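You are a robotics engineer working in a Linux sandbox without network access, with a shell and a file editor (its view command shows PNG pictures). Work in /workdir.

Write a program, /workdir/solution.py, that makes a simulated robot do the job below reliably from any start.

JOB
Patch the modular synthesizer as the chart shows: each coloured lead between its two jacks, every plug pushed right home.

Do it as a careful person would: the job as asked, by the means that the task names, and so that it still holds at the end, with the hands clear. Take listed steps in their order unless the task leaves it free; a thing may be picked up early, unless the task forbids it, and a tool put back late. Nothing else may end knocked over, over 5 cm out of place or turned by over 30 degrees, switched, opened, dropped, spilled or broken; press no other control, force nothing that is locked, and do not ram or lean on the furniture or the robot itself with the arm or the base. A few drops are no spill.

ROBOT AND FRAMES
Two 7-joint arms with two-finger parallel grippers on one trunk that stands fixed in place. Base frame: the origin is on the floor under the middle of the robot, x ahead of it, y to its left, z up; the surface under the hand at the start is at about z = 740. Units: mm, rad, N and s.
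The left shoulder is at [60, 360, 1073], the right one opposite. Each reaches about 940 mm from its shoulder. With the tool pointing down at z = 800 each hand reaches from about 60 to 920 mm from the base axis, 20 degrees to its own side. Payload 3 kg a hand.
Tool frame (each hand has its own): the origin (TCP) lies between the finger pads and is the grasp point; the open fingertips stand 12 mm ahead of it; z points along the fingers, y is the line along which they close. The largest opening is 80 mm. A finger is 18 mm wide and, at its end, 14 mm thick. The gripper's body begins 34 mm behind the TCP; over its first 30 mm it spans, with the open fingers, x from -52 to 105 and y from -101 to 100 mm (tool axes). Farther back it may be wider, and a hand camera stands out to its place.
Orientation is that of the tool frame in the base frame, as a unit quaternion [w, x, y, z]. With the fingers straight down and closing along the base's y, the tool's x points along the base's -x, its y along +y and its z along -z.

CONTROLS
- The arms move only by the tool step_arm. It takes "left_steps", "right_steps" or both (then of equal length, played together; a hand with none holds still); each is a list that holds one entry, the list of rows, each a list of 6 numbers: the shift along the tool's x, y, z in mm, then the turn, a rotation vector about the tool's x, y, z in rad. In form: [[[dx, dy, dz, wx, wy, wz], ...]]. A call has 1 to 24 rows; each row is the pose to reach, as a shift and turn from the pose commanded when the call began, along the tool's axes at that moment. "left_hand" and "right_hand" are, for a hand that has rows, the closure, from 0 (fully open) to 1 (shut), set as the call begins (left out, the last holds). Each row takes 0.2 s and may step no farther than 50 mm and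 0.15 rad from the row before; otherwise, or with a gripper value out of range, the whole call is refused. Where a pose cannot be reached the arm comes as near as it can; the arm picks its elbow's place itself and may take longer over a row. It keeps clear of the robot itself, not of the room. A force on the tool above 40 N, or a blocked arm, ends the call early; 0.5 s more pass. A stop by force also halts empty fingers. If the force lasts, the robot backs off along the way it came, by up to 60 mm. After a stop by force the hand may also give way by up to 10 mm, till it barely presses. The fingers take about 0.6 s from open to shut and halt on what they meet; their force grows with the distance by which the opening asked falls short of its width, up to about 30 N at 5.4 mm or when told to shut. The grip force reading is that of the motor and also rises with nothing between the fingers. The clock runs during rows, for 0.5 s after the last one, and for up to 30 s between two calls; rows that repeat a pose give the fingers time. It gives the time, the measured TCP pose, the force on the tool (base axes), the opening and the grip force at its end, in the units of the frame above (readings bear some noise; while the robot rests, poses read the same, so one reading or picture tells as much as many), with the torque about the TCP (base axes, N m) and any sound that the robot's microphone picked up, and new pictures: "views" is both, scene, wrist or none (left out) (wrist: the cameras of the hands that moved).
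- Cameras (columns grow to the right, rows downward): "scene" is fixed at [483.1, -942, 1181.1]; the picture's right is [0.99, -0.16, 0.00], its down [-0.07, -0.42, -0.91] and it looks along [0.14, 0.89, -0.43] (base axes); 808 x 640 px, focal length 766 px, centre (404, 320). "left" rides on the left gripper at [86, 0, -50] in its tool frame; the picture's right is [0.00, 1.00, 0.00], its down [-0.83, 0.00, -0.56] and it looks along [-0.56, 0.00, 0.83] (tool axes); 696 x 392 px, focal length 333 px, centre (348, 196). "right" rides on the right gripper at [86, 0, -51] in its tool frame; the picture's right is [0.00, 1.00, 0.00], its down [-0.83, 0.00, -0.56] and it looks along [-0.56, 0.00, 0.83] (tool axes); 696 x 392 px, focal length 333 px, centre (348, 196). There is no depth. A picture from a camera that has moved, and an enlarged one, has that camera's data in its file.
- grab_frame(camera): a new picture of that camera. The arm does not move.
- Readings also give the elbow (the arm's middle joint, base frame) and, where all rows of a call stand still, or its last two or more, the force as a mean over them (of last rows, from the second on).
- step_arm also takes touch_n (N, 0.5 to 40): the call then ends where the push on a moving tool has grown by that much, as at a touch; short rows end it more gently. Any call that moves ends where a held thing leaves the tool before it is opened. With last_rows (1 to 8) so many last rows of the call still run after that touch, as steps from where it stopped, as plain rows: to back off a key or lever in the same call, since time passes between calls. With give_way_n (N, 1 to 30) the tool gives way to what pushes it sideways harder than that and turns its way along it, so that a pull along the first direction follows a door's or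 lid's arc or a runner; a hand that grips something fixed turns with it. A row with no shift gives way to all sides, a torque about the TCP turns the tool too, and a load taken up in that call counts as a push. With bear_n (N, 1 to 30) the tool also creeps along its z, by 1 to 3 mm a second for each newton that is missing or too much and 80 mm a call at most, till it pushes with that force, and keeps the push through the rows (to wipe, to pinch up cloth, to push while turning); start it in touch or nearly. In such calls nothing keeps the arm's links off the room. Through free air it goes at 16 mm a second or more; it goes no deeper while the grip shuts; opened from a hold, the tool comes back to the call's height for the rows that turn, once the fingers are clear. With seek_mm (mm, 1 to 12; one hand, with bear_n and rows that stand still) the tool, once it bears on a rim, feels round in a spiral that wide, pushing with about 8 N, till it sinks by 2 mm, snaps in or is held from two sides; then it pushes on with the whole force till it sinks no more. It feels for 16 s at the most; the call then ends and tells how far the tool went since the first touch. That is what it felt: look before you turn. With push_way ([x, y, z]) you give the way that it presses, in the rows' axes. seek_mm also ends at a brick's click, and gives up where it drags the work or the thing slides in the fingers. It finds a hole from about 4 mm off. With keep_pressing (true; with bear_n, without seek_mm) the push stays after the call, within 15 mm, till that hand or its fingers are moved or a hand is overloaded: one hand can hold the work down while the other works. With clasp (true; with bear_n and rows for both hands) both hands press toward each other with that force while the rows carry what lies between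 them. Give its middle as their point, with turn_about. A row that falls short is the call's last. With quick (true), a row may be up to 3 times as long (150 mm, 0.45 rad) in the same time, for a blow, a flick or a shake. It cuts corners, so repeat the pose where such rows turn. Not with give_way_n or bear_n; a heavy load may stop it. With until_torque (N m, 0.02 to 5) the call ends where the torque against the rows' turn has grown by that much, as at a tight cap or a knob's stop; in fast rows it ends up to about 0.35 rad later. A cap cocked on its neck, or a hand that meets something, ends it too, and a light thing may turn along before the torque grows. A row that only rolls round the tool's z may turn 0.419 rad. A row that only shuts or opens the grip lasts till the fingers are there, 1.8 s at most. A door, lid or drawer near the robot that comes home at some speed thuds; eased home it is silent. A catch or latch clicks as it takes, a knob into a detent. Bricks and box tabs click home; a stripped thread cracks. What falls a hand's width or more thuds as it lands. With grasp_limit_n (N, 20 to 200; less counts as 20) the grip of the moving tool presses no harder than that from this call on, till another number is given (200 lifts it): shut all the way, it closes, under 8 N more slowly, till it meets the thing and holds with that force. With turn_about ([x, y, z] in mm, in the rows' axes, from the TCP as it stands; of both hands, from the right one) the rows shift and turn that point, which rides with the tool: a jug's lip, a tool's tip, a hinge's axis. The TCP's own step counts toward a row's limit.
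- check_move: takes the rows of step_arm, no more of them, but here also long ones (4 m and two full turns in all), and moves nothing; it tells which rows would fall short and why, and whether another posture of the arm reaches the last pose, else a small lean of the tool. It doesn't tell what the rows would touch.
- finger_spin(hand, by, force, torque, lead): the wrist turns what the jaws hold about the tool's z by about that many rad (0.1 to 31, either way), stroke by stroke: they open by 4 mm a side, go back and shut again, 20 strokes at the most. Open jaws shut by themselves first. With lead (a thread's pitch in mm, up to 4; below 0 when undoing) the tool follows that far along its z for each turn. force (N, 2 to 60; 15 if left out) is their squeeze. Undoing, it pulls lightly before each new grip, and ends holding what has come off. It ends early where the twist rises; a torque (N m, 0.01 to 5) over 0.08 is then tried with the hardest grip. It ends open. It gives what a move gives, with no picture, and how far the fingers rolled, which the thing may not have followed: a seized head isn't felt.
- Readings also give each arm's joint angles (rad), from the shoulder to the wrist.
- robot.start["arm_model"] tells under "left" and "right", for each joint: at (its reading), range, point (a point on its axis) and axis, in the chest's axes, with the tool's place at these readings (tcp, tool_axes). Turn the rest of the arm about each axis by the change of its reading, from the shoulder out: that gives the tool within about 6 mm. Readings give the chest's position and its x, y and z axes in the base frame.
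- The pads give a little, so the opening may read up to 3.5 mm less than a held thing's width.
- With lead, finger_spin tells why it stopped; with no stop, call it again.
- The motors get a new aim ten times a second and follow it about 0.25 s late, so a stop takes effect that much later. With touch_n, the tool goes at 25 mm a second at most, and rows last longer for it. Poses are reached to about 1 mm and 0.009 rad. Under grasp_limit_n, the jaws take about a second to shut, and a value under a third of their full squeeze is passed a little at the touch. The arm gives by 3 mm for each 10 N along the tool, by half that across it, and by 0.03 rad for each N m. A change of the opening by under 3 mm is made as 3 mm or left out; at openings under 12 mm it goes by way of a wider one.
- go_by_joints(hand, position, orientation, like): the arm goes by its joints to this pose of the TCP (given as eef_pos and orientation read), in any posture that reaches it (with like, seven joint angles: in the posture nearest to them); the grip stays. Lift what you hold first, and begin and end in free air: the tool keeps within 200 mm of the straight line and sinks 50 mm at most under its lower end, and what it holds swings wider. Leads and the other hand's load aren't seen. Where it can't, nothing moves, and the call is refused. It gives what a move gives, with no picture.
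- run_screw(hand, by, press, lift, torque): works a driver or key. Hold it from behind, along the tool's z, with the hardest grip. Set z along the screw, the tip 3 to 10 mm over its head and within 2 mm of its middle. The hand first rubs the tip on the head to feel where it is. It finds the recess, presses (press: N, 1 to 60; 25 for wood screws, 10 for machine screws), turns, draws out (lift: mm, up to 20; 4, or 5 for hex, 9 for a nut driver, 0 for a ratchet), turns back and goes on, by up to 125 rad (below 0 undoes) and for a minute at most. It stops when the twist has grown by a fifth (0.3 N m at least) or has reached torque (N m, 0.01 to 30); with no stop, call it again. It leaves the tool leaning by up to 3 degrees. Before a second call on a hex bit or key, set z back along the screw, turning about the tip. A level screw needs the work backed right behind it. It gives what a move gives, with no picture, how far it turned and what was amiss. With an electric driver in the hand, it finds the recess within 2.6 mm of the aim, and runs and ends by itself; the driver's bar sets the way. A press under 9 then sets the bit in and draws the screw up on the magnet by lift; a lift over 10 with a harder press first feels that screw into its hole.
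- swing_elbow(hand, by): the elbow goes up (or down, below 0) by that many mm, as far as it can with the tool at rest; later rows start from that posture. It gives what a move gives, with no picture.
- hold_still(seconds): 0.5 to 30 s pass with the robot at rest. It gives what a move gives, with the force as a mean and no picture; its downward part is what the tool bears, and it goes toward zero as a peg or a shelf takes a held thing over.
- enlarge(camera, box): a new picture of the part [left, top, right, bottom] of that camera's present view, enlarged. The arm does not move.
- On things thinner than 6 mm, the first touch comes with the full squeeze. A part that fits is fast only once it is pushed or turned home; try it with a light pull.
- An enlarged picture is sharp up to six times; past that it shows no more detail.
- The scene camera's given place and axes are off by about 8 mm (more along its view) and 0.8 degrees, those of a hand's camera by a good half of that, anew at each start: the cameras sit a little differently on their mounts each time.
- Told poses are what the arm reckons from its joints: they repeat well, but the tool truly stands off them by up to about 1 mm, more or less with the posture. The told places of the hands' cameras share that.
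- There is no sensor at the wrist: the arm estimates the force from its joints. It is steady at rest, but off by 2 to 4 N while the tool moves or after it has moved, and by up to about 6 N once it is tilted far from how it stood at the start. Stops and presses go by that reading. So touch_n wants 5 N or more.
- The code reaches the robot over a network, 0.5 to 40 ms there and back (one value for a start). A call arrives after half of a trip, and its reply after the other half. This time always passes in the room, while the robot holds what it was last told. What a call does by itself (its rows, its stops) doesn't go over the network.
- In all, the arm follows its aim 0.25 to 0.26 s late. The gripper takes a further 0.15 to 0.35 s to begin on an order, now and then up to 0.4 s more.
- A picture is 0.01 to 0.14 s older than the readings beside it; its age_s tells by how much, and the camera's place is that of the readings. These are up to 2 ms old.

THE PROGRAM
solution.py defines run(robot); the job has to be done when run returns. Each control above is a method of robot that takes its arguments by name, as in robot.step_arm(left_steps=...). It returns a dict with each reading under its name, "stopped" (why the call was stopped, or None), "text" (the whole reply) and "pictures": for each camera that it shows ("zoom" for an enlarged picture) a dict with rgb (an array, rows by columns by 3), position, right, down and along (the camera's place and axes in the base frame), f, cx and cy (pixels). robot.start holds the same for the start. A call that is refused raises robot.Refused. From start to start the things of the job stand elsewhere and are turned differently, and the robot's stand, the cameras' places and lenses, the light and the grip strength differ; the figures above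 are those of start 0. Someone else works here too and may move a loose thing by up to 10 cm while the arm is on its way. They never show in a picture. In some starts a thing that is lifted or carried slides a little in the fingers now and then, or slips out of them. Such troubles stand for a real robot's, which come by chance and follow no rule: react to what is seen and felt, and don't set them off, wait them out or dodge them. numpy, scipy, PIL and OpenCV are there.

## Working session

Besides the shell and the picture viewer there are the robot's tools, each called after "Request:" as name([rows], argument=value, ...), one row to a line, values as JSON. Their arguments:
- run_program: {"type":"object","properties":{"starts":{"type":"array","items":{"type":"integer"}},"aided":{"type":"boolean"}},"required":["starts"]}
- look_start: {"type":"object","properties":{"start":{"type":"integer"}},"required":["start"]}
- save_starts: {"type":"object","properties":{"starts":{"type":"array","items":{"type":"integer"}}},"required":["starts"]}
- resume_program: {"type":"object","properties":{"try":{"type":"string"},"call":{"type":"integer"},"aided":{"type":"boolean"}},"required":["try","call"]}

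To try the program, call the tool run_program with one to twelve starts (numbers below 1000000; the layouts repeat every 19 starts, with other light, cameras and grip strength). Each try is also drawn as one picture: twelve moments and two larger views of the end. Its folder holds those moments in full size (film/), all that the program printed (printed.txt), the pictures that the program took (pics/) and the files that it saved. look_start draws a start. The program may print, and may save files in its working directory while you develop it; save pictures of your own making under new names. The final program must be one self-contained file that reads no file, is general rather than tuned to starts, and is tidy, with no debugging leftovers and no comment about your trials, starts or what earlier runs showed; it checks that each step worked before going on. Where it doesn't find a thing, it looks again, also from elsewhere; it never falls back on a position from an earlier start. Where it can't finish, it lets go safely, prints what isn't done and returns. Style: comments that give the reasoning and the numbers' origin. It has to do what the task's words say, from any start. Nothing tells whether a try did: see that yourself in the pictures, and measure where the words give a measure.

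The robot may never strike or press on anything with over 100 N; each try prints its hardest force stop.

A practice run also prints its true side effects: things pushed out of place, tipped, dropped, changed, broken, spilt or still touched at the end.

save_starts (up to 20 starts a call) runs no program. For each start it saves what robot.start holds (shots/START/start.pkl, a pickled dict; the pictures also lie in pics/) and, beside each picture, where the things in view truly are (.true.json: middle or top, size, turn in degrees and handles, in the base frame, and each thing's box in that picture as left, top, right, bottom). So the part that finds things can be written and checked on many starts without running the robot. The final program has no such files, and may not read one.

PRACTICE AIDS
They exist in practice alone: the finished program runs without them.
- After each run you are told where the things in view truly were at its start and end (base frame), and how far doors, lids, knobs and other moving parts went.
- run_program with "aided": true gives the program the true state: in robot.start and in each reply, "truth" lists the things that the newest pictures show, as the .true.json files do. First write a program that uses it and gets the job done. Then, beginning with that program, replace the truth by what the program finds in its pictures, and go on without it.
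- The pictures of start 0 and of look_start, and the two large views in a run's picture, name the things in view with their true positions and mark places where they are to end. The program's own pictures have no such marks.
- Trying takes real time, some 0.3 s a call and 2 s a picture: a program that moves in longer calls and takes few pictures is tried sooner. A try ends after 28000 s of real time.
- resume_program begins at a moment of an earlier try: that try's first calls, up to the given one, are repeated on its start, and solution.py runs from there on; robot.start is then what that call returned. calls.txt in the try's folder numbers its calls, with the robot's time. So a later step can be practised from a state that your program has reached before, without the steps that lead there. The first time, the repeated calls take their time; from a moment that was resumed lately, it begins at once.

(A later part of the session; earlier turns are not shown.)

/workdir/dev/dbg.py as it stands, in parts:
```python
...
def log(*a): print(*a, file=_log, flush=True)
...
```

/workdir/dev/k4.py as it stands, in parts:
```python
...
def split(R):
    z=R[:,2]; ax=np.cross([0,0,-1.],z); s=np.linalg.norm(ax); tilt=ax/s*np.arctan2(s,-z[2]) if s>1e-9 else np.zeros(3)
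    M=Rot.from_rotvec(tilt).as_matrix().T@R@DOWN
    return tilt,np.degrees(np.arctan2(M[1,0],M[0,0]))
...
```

```bash
cd /workdir; cat dev/dbg.py; cat dev/x2.py; cat dev/x6.py dev/x7.py; cat dev/rp.py; cat dev/tl.py; ls runs/044_start34 | head -30
```

```text
# ============================================================================ development only
import pickle, time, traceback
np.set_printoptions(precision=1, suppress=True, linewidth=250, legacy="1.25")
_count = itertools.count()
_view, _call, _run = Arms.view, Arms.call, run
_log = open("log.txt", "w")
def log(*a): print(*a, file=_log, flush=True)
def _dbg_view(self, hand, picture):
    v = _view(self, hand, picture)
    v.n = next(_count)
    p = dict(picture); p["rgb"] = cv2.imencode(".jpg", np.asarray(p["rgb"]), [cv2.IMWRITE_JPEG_QUALITY, 98, cv2.IMWRITE_JPEG_SAMPLING_FACTOR, cv2.IMWRITE_JPEG_SAMPLING_FACTOR_444])[1]
    who = [f.name for f in traceback.extract_stack()[:-1] if f.name not in ("look", "enlarge", "<listcomp>", "look_from")][-1]
    job = globals().get("_job")
    pickle.dump(dict(picture=p, hand=hand, tool=v.tool, mount=self.mount[hand], gain=self.gain[hand], solids=v.solids,
                     panel=job and job.panel and (job.panel.origin, job.panel.yaw), colour=job and job.colour,
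                     truth=self.state.get("truth"), who=who, call=getattr(self, "calls", 0)), open(f"v{v.n:03d}.pkl", "wb"))
    log(f"    v{v.n:03d} {hand} {who} f={v.f:.0f}")
    return v
def _dbg_call(self, control, **kw):
    self.calls = getattr(self, "calls", 0) + 1
    r = _call(self, control, **kw)
    if control not in ("grab_frame", "enlarge"):
        who = [f.name for f in traceback.extract_stack()[:-1] if f.name not in ("go", "move", "step", "grip", "by_joints")][-1]
        opts = {k: (round(v, 2) if isinstance(v, float) else v) for k, v in kw.items() if not k.endswith("_steps") and k not in ("push_way", "like", "position", "orientation")}
        heard = [l for l in r["text"].split("\n") if l.startswith("heard") or "since the first touch" in l]
        for h in HANDS:
            if h + "_steps" in kw or kw.get("hand") == h:
                log(f"    c{self.calls} t={r['time_s']} {who} {h[0].upper()} p={np.array(r[h+'_eef_pos'])} F={np.array(r[h+'_wrist_force'])} op={r[h+'_opening']}"
                    f" q={np.array(r[h+'_joint angles'])} ey={r[h+'_elbow'][1]:.0f} {opts or ''} {heard or ''} {(r['stopped'] or '')[:130]}")
    return r
Arms.view, Arms.call = _dbg_view, _dbg_call
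def snap(tag=""):
    p = _job.arms.call("grab_frame", camera="scene")["pictures"]["scene"]
    cv2.imwrite(f"s{_job.arms.calls:04d}_{tag}.jpg", np.asarray(p["rgb"])[..., ::-1])
def _after(name):
    f = getattr(Job, name)
    def g(self, *a, **k):
        r = f(self, *a, **k); snap(name); return r
    g.__name__ = name; setattr(Job, name, g)
_advance = Job.advance
class _Stop(BaseException): pass
def _dbg_advance(self, colours):
    self.rounds = getattr(self, "rounds", 0) + 1
    if self.rounds > MAX_ROUNDS: raise _Stop()
    pickle.dump(dict(panel=(self.panel.origin, self.panel.yaw), plan=self.plan, wall=self.arms.wall, chart=self.chart, seated=self.seated, tries=self.tries, freed=self.freed, mount=self.arms.mount, gain=self.arms.gain),
                open(f"state{self.arms.calls:04d}.pkl", "wb"))
    log(f"== round {self.rounds} after call {self.arms.calls}, real {time.time() - _t0:.0f} s, cpu {time.process_time():.0f} s, seated {sorted(self.seated)}")
    return _advance(self, colours)
Job.advance = _dbg_advance
_init = Job.__init__
def _dbg_init(self, robot):
    global _job
    _init(self, robot); _job = self
Job.__init__ = _dbg_init
MAX_ROUNDS = 99
def run(robot):
    global _t0
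    _t0 = time.time()
    try:
        _run(robot)
    except _Stop:
        pass
    except BaseException:
        log(traceback.format_exc()); print("CRASH", traceback.format_exc()[-300:])
    log("END seated", sorted(_job.seated), f"real {time.time() - _t0:.0f} s")
    print("seated", len(_job.seated))
for _n in ("insert",): _after(_n)
MAX_ROUNDS = 24
def _run(robot):
    st = pickle.load(open(STATE, "rb"))
    start0 = pickle.load(open(START, "rb"))
    class Wrap:
        def __init__(s): s.start = start0; s.Refused = robot.Refused
        def __getattr__(s, n): return getattr(robot, n)
    job = Job(Wrap())
    job.arms.call("hold_still", seconds=0.5)
    for h in HANDS: job.arms.lens[h] = job.arms.look(h)
    job.panel = Panel(*st["panel"]); job.plan = st["plan"]; job.chart = st["chart"]; job.seated = st["seated"]; job.tries = st["tries"]
    job.freed = st["freed"]; job.arms.wall = st["wall"]; job.arms.mount = st["mount"]; job.arms.gain = st["gain"]
    if job.seated: job.scene = True
    job.patch()
MAX_ROUNDS = 4
for _n in ("insert", "rake", "drag_out"): _after(_n)
_run0 = _run
def _run(robot):
    """finds the saved state that belongs to the moment from which this try resumes"""
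    global STATE, START
    import glob, re
    for f in glob.glob("/workdir/runs/02[4-9]_start*/log.txt") + glob.glob("/workdir/runs/03?_start*/log.txt"):
        d = f[:-8]
        if "PANEL" not in open(f).read(): continue
        t = None
        for l in open(f):
            m = re.match(r"    c\d+ t=([\d.]+) \w+ ([LR]) p=\[([^]]*)\]", l)
            if m: t, h, p = float(m[1]), {"L": "left", "R": "right"}[m[2]], np.array(m[3].split(), float)
            m = re.match(r"== round \d+ after call (\d+)", l)
            if m and abs(t - robot.start["time_s"]) < 6 and np.abs(p - robot.start[h + "_eef_pos"]).max() < 0.35:
                STATE, START = f"{d}/state{int(m[1]):04d}.pkl", f"/workdir/shots/{int(d.split('start')[1]) % 19}/start.pkl"
    print(STATE)
    _run0(robot)
"""replay the planner on recorded rounds: python3 rp.py run [rounds]"""
from tl import *
import _all
_all.log=lambda *a:None
class R:
    Refused=Exception
    def __init__(s,n): s.start=pickle.load(open(f'/workdir/shots/{n%19}/start.pkl','rb'))
def job_at(run,r):
    n=int(run.split('start')[1]); job=Job(R(n)); txt=rounds(run)[r]
    c=int(re.search(r'after call (\d+)',txt)[1]); st=pickle.load(open(f'/workdir/runs/{run}/state{c:04d}.pkl','rb'))
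    job.panel=Panel(*st['panel']); job.plan=st['plan']; job.chart=st['chart']; job.seated=st['seated']; job.tries=st['tries']; job.arms.wall=st['wall'] if st['wall']<1e4 else 560
    job.freed={c for c in job.chart if job.anchor(c) is not None}|set(st.get('freed',()))
    vs=[load(run,k) for k in views_of(run,r,'survey')]
    if not vs: return None,None
    job.panel=track_panel(vs[:2],job.panel,job.plan)
    job.scene=Scene(vs,job.panel,[c for c in job.chart if job.anchor(c) is not None])
    return job,txt
if __name__=='__main__':
    run=sys.argv[1]
    for r in [int(a) for a in sys.argv[2:]] or range(1,len(rounds(run))):
        job,txt=job_at(run,r)
        if not job: continue
        t=time.time(); cols=job.left_to_do(); cols=[c for c in cols if job.anchor(c) is not None][:1] or cols
        c,g,j=job.choose(cols)
        old=re.search(r'ROUND (.*)',txt); old=re.sub(r'array|[(),\'\[\]]|\.\d+','',old[1]) if old else ''
        new=f"{c} j{j} "+(f"{g.hand[0]} {g.point[:2].round()} h{heading(g.way):.0f} sk{g.skew} back{g.back} cost{job.grasp_cost(c,g):.1f}" if g else '-')
        print(run[4:],r,new,'| old',re.sub(' +',' ',old)[:60],f'{time.time()-t:.1f}s')
import pickle,glob,time,sys,os
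src=''.join(open(f).read() for f in sorted(glob.glob('/workdir/src/[a-z]_*.py')))
open('/workdir/dev/_all.py','w').write(src)
sys.path.insert(0,'/workdir/dev')
from _all import *
np.set_printoptions(precision=2, suppress=True, linewidth=170)
def old(s,n,gain=None,mount=np.zeros(6)):
    p=pickle.load(open(f'/workdir/runs/008_start{s}/p{n:03d}.pkl','rb'))
    v=View(p,p['cam'],p['pose_'+p['cam']],mount,white_balance(p['rgb']) if gain is None else gain); v.truth=p['truth']; return v
def load(run,n):
    d=pickle.load(open(f'/workdir/runs/{run}/v{n:03d}.pkl','rb')); p=d['picture']; p['rgb']=cv2.imdecode(p['rgb'],1)
    v=View(p,d['hand'],d['tool'],d['mount'],d['gain'],d['solids']); v.truth=d['truth']; v.who=d['who']; v.raw=p['rgb']; v.n=n; v.call=d['call']; return v
def show(ims,cols=2,scale=1.0,out='/workdir/dev/m0.png'):
    L=[]
    for im in ims:
        if isinstance(im,View):
            t=f'{getattr(im,"n","")} {getattr(im,"who","")} {im.hand}'; im=np.clip(getattr(im,'draw',im.rgb),0,255).astype(np.uint8).copy()
            im=cv2.resize(im,None,fx=scale,fy=scale,interpolation=cv2.INTER_AREA); cv2.putText(im,t,(4,14),0,.45,(255,255,0),1,cv2.LINE_AA)
        else: im=cv2.resize(np.clip(im,0,255).astype(np.uint8),None,fx=scale,fy=scale,interpolation=cv2.INTER_AREA)
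        L.append(im)
    h=max(i.shape[0] for i in L); w=max(i.shape[1] for i in L); M=np.zeros((h*(-(-len(L)//cols)),w*cols,3),np.uint8)
    for k,i in enumerate(L): M[k//cols*h:k//cols*h+i.shape[0],k%cols*w:k%cols*w+i.shape[1]]=i
    cv2.imwrite(out,M[...,::-1])
def mark(v,pts,col=(255,255,255),r=1):
    if not hasattr(v,'draw'): v.draw=np.clip(v.rgb,0,255).astype(np.uint8).copy()
    for u in v.project(np.array(pts).reshape(-1,3)):
        if np.abs(u).max()<5000: cv2.circle(v.draw,(int(round(u[0])),int(round(u[1]))),r,col,-1 if r<3 else 1)
def markplug(v,p):
    pts,nr=outline(v.place,p); s=v.shows(pts+nr); mark(v,pts[s]); mark(v,pts[~s],(255,0,255)); mark(v,[p.tip],(0,255,255),2)
import re
def rounds(run): return open(f'/workdir/runs/{run}/log.txt').read().split('== round')
def views_of(run,r,who): return [int(x) for x in re.findall(r'v(\d+) \w+ '+who,rounds(run)[r])]
calls.txt
film
film.png
log.txt
pics
printed.txt
s0058_laid.jpg
s0075_taut.jpg
s0119_insert.jpg
s0169_insert.jpg
s0202_laid.jpg
s0219_taut.jpg
s0263_insert.jpg
s0315_insert.jpg
s0369_insert.jpg
s0420_insert.jpg
s0446_trouble.jpg
s0478_trouble.jpg
s0509_trouble.jpg
s0540_trouble.jpg
s0642_insert.jpg
s0693_insert.jpg
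s0726_laid.jpg
s0743_taut.jpg
s0785_insert.jpg
s0836_insert.jpg
s0855_laid.jpg
s0872_taut.jpg
s0916_insert.jpg
s0988_insert.jpg
```

```bash
cd /workdir; python3 - <<'E'
import re
r=open('runs/044_start34/log.txt').read().split('== round')
for k in (8,11):
    for l in r[k].split('\n'):
        if re.match(r'    c\d+',l) and any(w in l for w in ('pull_up','take','hold_case','withdraw','put_down','lift','unwind')) or 'TROUBLE' in l or 'ROUND' in l or 'NOTE' in l: print(re.sub(' +',' ',l)[:230])
    print()
E
grep -h "pull_up" runs/04[34]_start*/log.txt | grep -v "hold_case" | sed 's/  */ /g' | cut -c1-170 | awk 'NR<60'
```

```text
ROUND yellow anchor None jack None ('left', array([512.9, 325.3, 746.6]), 160, 0, True) pinned True
 c460 t=835.3 unwind R p=[ 429.6 -469.9 1149.5] F=[ 0.7 -0.5 0.3] op=0.0 q=[-0.5 -0.4 0.2 2.3 0. 1.5 -0.3] ey=-313 {'hand': 'right'} 
 c471 t=850.3 take L p=[513.7 325.3 752.5] F=[-0.1 0.4 2.9] op=6.1 q=[-0.2 0.5 0.2 2.5 -0.5 0.2 0.1] ey=392 {'left_hand': 1.0} 
 c472 t=854.3 hold_case R p=[698.9 28. 961.5] F=[-0.2 -2.4 -0.3] op=14.0 q=[ 0.2 0.8 0.5 1.2 -0.4 1.2 0.7] ey=-265 {'right_hand': 0.82} 
 c473 t=858.4 hold_case R p=[711.5 36.6 886.5] F=[ 0.4 -1.4 0.5] op=14.0 q=[ 0.2 1. 0.5 1.2 -0.4 1.1 0.7] ey=-251 {'touch_n': 6} 
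 c474 t=862.5 hold_case R p=[724.2 43. 811.7] F=[-0.2 -1.2 -0.3] op=14.0 q=[ 0.3 1.1 0.4 1. -0.4 1.1 0.7] ey=-233 {'touch_n': 6} 
 c475 t=864.2 pull_up L p=[544.2 302. 770.7] F=[-1.5 0.9 -0.2] op=6.1 q=[-0.2 0.5 0.3 2.4 -0.4 0.3 0.1] ey=386 
 c476 t=867.6 pull_up L p=[579.1 274.9 792.8] F=[ 0. 1.9 -1.2] op=6.1 q=[ 0.9 0.8 -0.9 2.4 -1. -0.5 -0.4] ey=199 
 c477 t=869.6 pull_up L p=[594. 263.6 800.3] F=[ 0.1 2.2 -1.2] op=6.1 q=[ 0.7 0.7 -0.5 2.5 -0. -0.6 -1.9] ey=224 
TROUBLE the left hand fell short of its goal
 c479 t=870.8 withdraw R p=[724.2 43.5 812. ] F=[ 0. -0.8 -0.7] op=20.2 q=[ 0.3 1.1 0.4 1. -0.4 1.1 0.7] ey=-233 {'right_hand': 0.75} 
 c480 t=872.5 withdraw R p=[724.2 43.7 861.7] F=[ 0.5 -0.7 -0.9] op=20.2 q=[ 0.3 1.1 0.5 1. -0.5 1.1 0.7] ey=-240 
 c481 t=874.2 withdraw R p=[ 698.4 27.4 1003. ] F=[ 0.2 -1.8 -0.1] op=20.2 q=[ 0.2 0.8 0.5 1.2 -0.4 1.3 0.7] ey=-264 
 c482 t=877.1 unwind R p=[ 429.5 -470.1 1149.8] F=[ 0.5 -0.6 -0.3] op=20.2 q=[-0.5 -0.4 0.2 2.3 0. 1.5 -0.3] ey=-312 {'hand': 'right'} 
 c483 t=881.4 put_down L p=[515.4 323.9 800.3] F=[10. -6. -3.3] op=6.1 q=[ 0.5 0.3 -0.3 2.5 0.3 0.3 -0.5] ey=304 
 c484 t=884.1 put_down L p=[511.4 326.6 756.7] F=[1.2 0.3 2.8] op=6.1 q=[ 0.4 0.5 -0.2 2.5 0.4 0.2 -0.6] ey=299 {'touch_n': 6} 
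 c485 t=885.6 put_down L p=[511.4 326.6 756.7] F=[0.6 0.5 2.9] op=30.2 q=[ 0.4 0.5 -0.2 2.5 0.4 0.2 -0.6] ey=299 {'left_hand': 0.62} 
 c486 t=887.7 put_down L p=[512.1 325.4 960.9] F=[ 0. -0.3 -0.3] op=30.2 q=[ 0.5 -0.1 -0.5 2.5 -0.1 0.7 -0.2] ey=375 
 c487 t=890.2 unwind L p=[ 430.1 440. 1150.3] F=[1.7 0. 0.7] op=30.2 q=[-0.5 -0.5 0.2 2.3 0.1 1.5 -0.3] ey=309 {'hand': 'left'} 

ROUND yellow anchor None jack None ('left', array([533.5, 248.4, 743.6]), 144, 0, True) pinned True
 c553 t=1023.4 unwind R p=[ 429.7 -470.3 1150.2] F=[ 0. -1.9 -1. ] op=0.0 q=[-0.5 -0.4 0.2 2.3 0. 1.5 -0.3] ey=-314 {'hand': 'right'} 
 c564 t=1039.2 take L p=[533. 249.1 764.1] F=[1.4 0.5 1.6] op=5.8 q=[-0.1 0.5 0.2 2.5 -0.5 -0.1 -0.1] ey=360 {'left_hand': 1.0} 
 c565 t=1043.1 hold_case R p=[701.9 26.9 959.4] F=[-0.7 -1. -0.9] op=14.0 q=[ 0.2 0.8 0.5 1.2 -0.4 1.2 0.7] ey=-264 {'right_hand': 0.82} 
 c566 t=1047.2 hold_case R p=[712.9 35.2 885.4] F=[ 0.1 -2. -0.5] op=14.0 q=[ 0.2 1. 0.5 1.2 -0.4 1.1 0.7] ey=-250 {'touch_n': 6} 
 c567 t=1051.3 hold_case R p=[724.6 43.2 811.6] F=[ 0.1 -1.3 -0.1] op=14.0 q=[ 0.3 1.1 0.4 1. -0.5 1.1 0.7] ey=-232 {'touch_n': 6} 
 c568 t=1052.9 pull_up L p=[557.6 248.8 778.5] F=[ 0.1 0.2 -0.8] op=5.8 q=[-0.1 0.5 0.2 2.4 -0.5 -0. -0.1] ey=372 
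 c569 t=1059.3 pull_up L p=[613.6 248.1 813. ] F=[ 0.2 1. -3.1] op=6.1 q=[-0.3 0.5 0.5 2.3 -2.7 0.7 -0.5] ey=389 
 c570 t=1064.5 pull_up L p=[615. 248.2 894. ] F=[ 1.5 3.1 -12.7] op=6.1 q=[-0.3 0.3 0.5 2.3 -2.6 0.5 -0.5] ey=375 
 c571 t=1069.6 pull_up L p=[613.4 248.4 981.1] F=[ 0.5 2.2 -2.6] op=6.1 q=[-0.4 0.1 0.5 2.3 -2.4 0.3 -0.6] ey=356 
 c572 t=1074.7 pull_up L p=[ 614. 247.8 1062.8] F=[ 0.9 1.6 -3. ] op=6.1 q=[-0.4 -0.1 0.5 2.3 -2.1 0.1 -1. ] ey=342 
 c573 t=1079.8 pull_up L p=[ 614.4 247. 1145.5] F=[ 1.8 2.4 -3.2] op=6.1 q=[-0.3 -0.2 0.4 2.4 -1.2 0. -1.8] ey=330 
 c574 t=1081.0 withdraw R p=[724.4 43.5 811.7] F=[-1.9 -1.2 -0.2] op=20.2 q=[ 0.3 1.1 0.4 1. -0.4 1.1 0.7] ey=-232 {'right_hand': 0.75} 
 c575 t=1082.7 withdraw R p=[724.3 43.6 861. ] F=[-0.6 -2. -1.2] op=20.2 q=[ 0.3 1.1 0.5 1. -0.5 1.1 0.7] ey=-239 
 c576 t=1084.4 withdraw R p=[ 690.2 22.1 1004.6] F=[ 0.2 -1.5 -1.3] op=20.2 q=[ 0.2 0.7 0.6 1.3 -0.4 1.3 0.7] ey=-273 
 c577 t=1087.2 unwind R p=[ 429.5 -470. 1149.6] F=[ 0.8 -1.6 -1.2] op=20.2 q=[-0.5 -0.4 0.2 2.3 0. 1.5 -0.3] ey=-312 {'hand': 'right'} 
 c578 t=1088.5 lift L p=[ 614.7 247.1 1085.6] F=[ 0.9 2.4 -0.4] op=6.1 q=[-0.5 -0.1 0.6 2.3 -1.9 0.1 -1.1] ey=334 
 c579 t=1090.0 lift L p=[ 552.9 247.7 1085.1] F=[ 2.5 1.7 -2.1] op=6.1 q=[-0.4 -0.3 0.5 2.5 -2. -0. -1. ] ey=311 
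NOTE refused
NOTE refused
NOTE refused
NOTE refused
 c584 t=1093.8 unwind L p=[ 522.7 83.4 1084.8] F=[ 0.4 1.1 -0.5] op=6.1 q=[ 0. -0.2 0.6 2.4 -0.3 0.6 -0.8] ey=317 
 c585 t=1097.3 unwind L p=[ 492.6 -79.6 1085. ] F=[0.4 1.4 0.9] op=6.1 q=[ 0.2 0.3 0.7 1.8 -0.2 1.2 0.9] ey=285 
 c586 t=1101.5 put_down L p=[491.3 219.5 806.1] F=[ 0.8 -2. 1.8] op=6.1 q=[-0.2 0.3 0.4 2.5 -0.4 0.3 0.6] ey=354 
 c587 t=1104.4 put_down L p=[493. 219.9 756.4] F=[1. 0.6 2.9] op=6.1 q=[-0. 0.5 0.3 2.5 -0.5 0.2 0.7] ey=347 {'touch_n': 6} 
 c588 t=1105.7 put_down L p=[493. 219.9 756.4] F=[1.3 0.6 2.9] op=29.9 q=[-0. 0.5 0.3 2.5 -0.5 0.2 0.7] ey=347 {'left_hand': 0.62} 
 c589 t=1107.8 put_down L p=[492.3 220.6 960.9] F=[ 1.3 0.9 -0.6] op=29.9 q=[-0.2 -0.1 0.6 2.5 0.1 0.7 0.2] ey=325 

 c122 t=180.3 pull_up R p=[ 590.6 -266.1 769.9] F=[-1.5 -0.3 0.1] op=6.1 q=[-0.2 0.6 0.3 2.2 -0.4 0.4 0.4] ey=-376 
 c123 t=184.2 pull_up R p=[ 603.6 -266.9 791. ] F=[ 0.6 -0.4 -2. ] op=6.1 q=[ 0.2 0.5 -0.1 2.1 -2. 0. 0.5] ey=-333 
 c124 t=187.8 pull_up R p=[ 616. -266.7 809. ] F=[ 2.6 2.5 -9.3] op=6.1 q=[ 0.4 0.5 -0.1 2.3 -2.7 0.5 -0.1] ey=-296 
 c125 t=190.5 pull_up R p=[ 616.5 -268.5 842.4] F=[ 3.5 1.9 -9.2] op=6.1 q=[ 0.4 0.4 -0.2 2.3 -2.7 0.5 -0.2] ey=-305 
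 c127 t=193.2 pull_up R p=[ 615.1 -268.2 873.1] F=[ 2.2 1.5 -12.1] op=6.1 q=[ 0.4 0.3 -0.2 2.3 -2.7 0.4 -0.2] ey=-312 
 c129 t=195.8 pull_up R p=[ 616. -268.2 902.4] F=[ 3.1 2. -13.3] op=6.1 q=[ 0.4 0.2 -0.2 2.3 -2.6 0.4 -0.3] ey=-320 
 c131 t=198.4 pull_up R p=[ 615.7 -268.1 932.2] F=[ 2.3 0.2 -13.9] op=6.1 q=[ 0.4 0.2 -0.2 2.3 -2.5 0.3 -0.4] ey=-328 
 c133 t=201.0 pull_up R p=[ 616.3 -268.7 962.4] F=[ 3. 0.5 -15. ] op=6.1 q=[ 0.4 0.1 -0.2 2.3 -2.5 0.3 -0.5] ey=-336 
 c135 t=203.6 pull_up R p=[ 615.2 -268.3 994.9] F=[-0.3 -0.4 -2.3] op=6.1 q=[ 0.4 0. -0.3 2.3 -2.3 0.2 -0.7] ey=-346 
 c137 t=206.1 pull_up R p=[ 616.6 -267.6 1020. ] F=[ 1.5 -0.9 -8.4] op=6.1 q=[ 0.4 -0. -0.3 2.3 -2.2 0.2 -0.8] ey=-352 
 c139 t=208.7 pull_up R p=[ 615.6 -268.1 1051.1] F=[ 0.2 -0.7 -1.2] op=6.1 q=[ 0.4 -0.1 -0.3 2.3 -2. 0.2 -1. ] ey=-361 
 c141 t=211.3 pull_up R p=[ 615.9 -267.8 1081.8] F=[-0.2 -0.4 -2. ] op=6.1 q=[ 0.3 -0.1 -0.3 2.4 -1.8 0.2 -1.2] ey=-367 
 c143 t=213.9 pull_up R p=[ 615.5 -268.4 1111.8] F=[ 0.3 -0.7 -2.1] op=6.1 q=[ 0.3 -0.2 -0.3 2.4 -1.6 0.2 -1.5] ey=-373 
 c145 t=216.5 pull_up R p=[ 616.2 -268. 1142.1] F=[ 1.4 -1.2 -1.4] op=6.1 q=[ 0.3 -0.2 -0.3 2.4 -1.4 0.2 -1.7] ey=-378 
 c215 t=307.1 pull_up R p=[ 592.3 -272.9 770.8] F=[ 3.4 0.4 -3.7] op=5.8 q=[-0.2 0.6 0.3 2.2 -0.4 0.4 0.5] ey=-376 
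 c216 t=310.6 pull_up R p=[ 600.2 -270.3 792.1] F=[-3. -0.9 -3. ] op=5.8 q=[ 0.2 0.5 -0.2 2.1 -2. -0. 0.5] ey=-327 
 c217 t=314.2 pull_up R p=[ 615.3 -269.1 810.1] F=[ 3.5 2.8 -12.2] op=5.8 q=[ 0.4 0.5 -0.2 2.3 -2.7 0.5 -0.1] ey=-289 
 c218 t=316.9 pull_up R p=[ 611.2 -268.5 842.9] F=[ 4.5 4.1 -17.8] op=5.8 q=[ 0.4 0.4 -0.2 2.3 -2.7 0.5 -0.2] ey=-299 
 c220 t=319.4 pull_up R p=[ 613.3 -270.3 873.5] F=[ 5.3 3.3 -17.2] op=5.8 q=[ 0.4 0.3 -0.2 2.3 -2.6 0.4 -0.2] ey=-308 
 c222 t=322.0 pull_up R p=[ 611. -269.4 899.7] F=[ 5.6 5. -22.6] op=5.8 q=[ 0.4 0.2 -0.3 2.3 -2.6 0.4 -0.3] ey=-316 
 c224 t=324.7 pull_up R p=[ 614.2 -270.1 938.1] F=[ 2.6 0.6 -12.3] op=5.8 q=[ 0.4 0.2 -0.3 2.3 -2.5 0.3 -0.4] ey=-327 
 c226 t=327.1 pull_up R p=[ 612.8 -269.4 963.8] F=[ 2.1 -1. -9. ] op=5.8 q=[ 0.4 0.1 -0.3 2.3 -2.4 0.3 -0.5] ey=-336 
 c228 t=329.6 pull_up R p=[ 612. -269.2 992.7] F=[ 4.7 -0.3 -11.2] op=5.8 q=[ 0.4 0. -0.3 2.3 -2.3 0.2 -0.7] ey=-345 
 c230 t=332.2 pull_up R p=[ 613.6 -269.9 1021.9] F=[ 3.7 0. -10.6] op=5.8 q=[ 0.4 -0. -0.3 2.3 -2.2 0.2 -0.8] ey=-354 
 c232 t=334.7 pull_up R p=[ 613. -269.3 1052.6] F=[ 5.4 -0.8 -4.5] op=5.8 q=[ 0.4 -0.1 -0.3 2.4 -2. 0.2 -1. ] ey=-363 
 c234 t=337.3 pull_up R p=[ 612.6 -269.5 1083.2] F=[ 4.4 -1.3 -4.6] op=5.8 q=[ 0.4 -0.1 -0.3 2.4 -1.9 0.2 -1.2] ey=-371 
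 c236 t=339.9 pull_up R p=[ 612.8 -269.5 1112.8] F=[ 2. -1.2 -3.3] op=5.8 q=[ 0.4 -0.2 -0.3 2.4 -1.7 0.2 -1.4] ey=-377 
 c238 t=342.4 pull_up R p=[ 612.9 -269.2 1143.1] F=[ 3.8 -1.5 -4. ] op=5.8 q=[ 0.4 -0.3 -0.3 2.4 -1.5 0.2 -1.6] ey=-387 
 c475 t=864.2 pull_up L p=[544.2 302. 770.7] F=[-1.5 0.9 -0.2] op=6.1 q=[-0.2 0.5 0.3 2.4 -0.4 0.3 0.1] ey=386 
 c476 t=867.6 pull_up L p=[579.1 274.9 792.8] F=[ 0. 1.9 -1.2] op=6.1 q=[ 0.9 0.8 -0.9 2.4 -1. -0.5 -0.4] ey=199 
 c477 t=869.6 pull_up L p=[594. 263.6 800.3] F=[ 0.1 2.2 -1.2] op=6.1 q=[ 0.7 0.7 -0.5 2.5 -0. -0.6 -1.9] ey=224 
 c506 t=927.4 pull_up L p=[567.2 320.1 771. ] F=[0.4 1.7 0.8] op=6.1 q=[-0.3 0.5 0.3 2.3 -0.4 0.4 -0.2] ey=394 
 c507 t=930.6 pull_up L p=[590.8 284. 791.7] F=[ 0.2 0.5 -0.5] op=6.1 q=[ 0.8 0.7 -0.8 2.3 -1. -0.5 -0.5] ey=216 
 c508 t=932.5 pull_up L p=[599.7 270.4 800.2] F=[-0.4 1.7 -1.4] op=6.1 q=[ 0.6 0.6 -0.4 2.5 -0. -0.6 -1.9] ey=237 
 c537 t=989.6 pull_up L p=[546. 253.4 778.1] F=[ 0.7 0.1 -0.9] op=6.1 q=[ 0.2 0.5 -0.1 2.4 -0.9 -0. 1. ] ey=327 
 c538 t=993.1 pull_up L p=[579.4 250.8 795.1] F=[ 0.6 1. -1.6] op=6.1 q=[ 1. 0.8 -0.8 2.5 -0.5 -0.6 -0.5] ey=172 
 c539 t=994.5 pull_up L p=[586.8 249.2 799.5] F=[ 0.9 0.4 -1.4] op=6.1 q=[ 0.7 0.6 -0.5 2.5 0. -0.6 -1.4] ey=220 
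 c568 t=1052.9 pull_up L p=[557.6 248.8 778.5] F=[ 0.1 0.2 -0.8] op=5.8 q=[-0.1 0.5 0.2 2.4 -0.5 -0. -0.1] ey=372 
 c569 t=1059.3 pull_up L p=[613.6 248.1 813. ] F=[ 0.2 1. -3.1] op=6.1 q=[-0.3 0.5 0.5 2.3 -2.7 0.7 -0.5] ey=389 
 c570 t=1064.5 pull_up L p=[615. 248.2 894. ] F=[ 1.5 3.1 -12.7] op=6.1 q=[-0.3 0.3 0.5 2.3 -2.6 0.5 -0.5] ey=375 
 c571 t=1069.6 pull_up L p=[613.4 248.4 981.1] F=[ 0.5 2.2 -2.6] op=6.1 q=[-0.4 0.1 0.5 2.3 -2.4 0.3 -0.6] ey=356 
 c572 t=1074.7 pull_up L p=[ 614. 247.8 1062.8] F=[ 0.9 1.6 -3. ] op=6.1 q=[-0.4 -0.1 0.5 2.3 -2.1 0.1 -1. ] ey=342 
 c573 t=1079.8 pull_up L p=[ 614.4 247. 1145.5] F=[ 1.8 2.4 -3.2] op=6.1 q=[-0.3 -0.2 0.4 2.4 -1.2 0. -1.8] ey=330 
 c223 t=387.5 pull_up R p=[ 475.4 -224.8 770.5] F=[-1.1 -1.1 -1.5] op=5.7 q=[-0.1 0.4 0.3 2.5 -0.5 0.2 1.2] ey=-355 
 c224 t=391.4 pull_up R p=[ 502.5 -229.9 791. ] F=[-0.9 -0.8 -1.9] op=5.7 q=[ 0.3 0.4 -0.1 2.4 -2. 0.2 1. ] ey=-314 
 c225 t=395.3 pull_up R p=[ 529.1 -236.7 812.7] F=[-1.2 -0.4 -1.2] op=5.7 q=[ 0.6 0.3 -0.2 2.5 -2.4 0.7 -0.2] ey=-278 
 c226 t=400.4 pull_up R p=[ 528.9 -236.8 896.2] F=[ 1.6 -2.2 -10.6] op=5.7 q=[ 0.5 0.1 -0.2 2.6 -2.3 0.6 -0.4] ey=-321 
 c227 t=405.6 pull_up R p=[ 528. -235.9 979. ] F=[ 0.8 -1. -2.2] op=5.9 q=[ 0.5 -0.2 -0.2 2.6 -2. 0.5 -0.8] ey=-361 
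 c228 t=410.7 pull_up R p=[ 529.1 -236.3 1062.4] F=[ 0.2 -0.6 -2.2] op=5.9 q=[ 0.5 -0.4 -0.2 2.6 -1.7 0.5 -1.2] ey=-394 
 c229 t=415.8 pull_up R p=[ 529. -237.4 1144.6] F=[-0.8 -0.8 -3.2] op=5.7 q=[ 0.5 -0.5 -0.2 2.6 -1.4 0.5 -1.5] ey=-419 
 c78 t=126.1 pull_up R p=[ 599.2 -265.7 770.1] F=[-2. 1.4 -2.6] op=6.1 q=[-0.2 0.6 0.3 2.2 -0.4 0.4 0.3] ey=-378 
 c79 t=129.7 pull_up R p=[ 615.9 -265.4 791.4] F=[-1.9 0.7 -1.5] op=6.1 q=[ 0.2 0.6 -0.2 2.1 -1.9 -0. 0.4] ey=-328 
 c80 t=133.2 pull_up R p=[ 634.4 -266.7 810.7] F=[ -0.2 1.2 -10.2] op=6.1 q=[ 0.3 0.5 -0.1 2.2 -2.8 0.5 -0.1] ey=-301 
 c81 t=138.3 pull_up R p=[ 634.1 -267.2 895.8] F=[ -0.5 -0.2 -13.4] op=5.9 q=[ 0.3 0.3 -0.2 2.2 -2.7 0.4 -0.3] ey=-318 
 c82 t=143.4 pull_up R p=[ 633.2 -267.7 978.6] F=[-1.8 -0.7 -3.4] op=6.0 q=[ 0.4 0.1 -0.2 2.2 -2.5 0.2 -0.5] ey=-336 
 c83 t=148.5 pull_up R p=[ 633.1 -266.4 1063. ] F=[-3. -1.3 -4.1] op=6.0 q=[ 0.4 -0. -0.3 2.3 -2. 0.1 -1. ] ey=-358 
 c84 t=153.6 pull_up R p=[ 634.1 -266.9 1143.8] F=[-0.3 -0.3 -2.2] op=6.0 q=[ 0.3 -0.2 -0.3 2.3 -1.4 0.1 -1.7] ey=-374 
 c538 t=957.0 pull_up L p=[527. 229.3 771.3] F=[ 0.8 0.3 -1.7] op=6.2 q=[-0.1 0.5 0.3 2.4 -0.5 0.3 -0.2] ey=362 
 c539 t=961.9 pull_up L p=[541.8 196.7 813.5] F=[ 3.2 -0.8 0.2] op=6.2 q=[ 0.6 0.4 -0.2 2.4 -2.5 0.6 -0.2] ey=264 
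```

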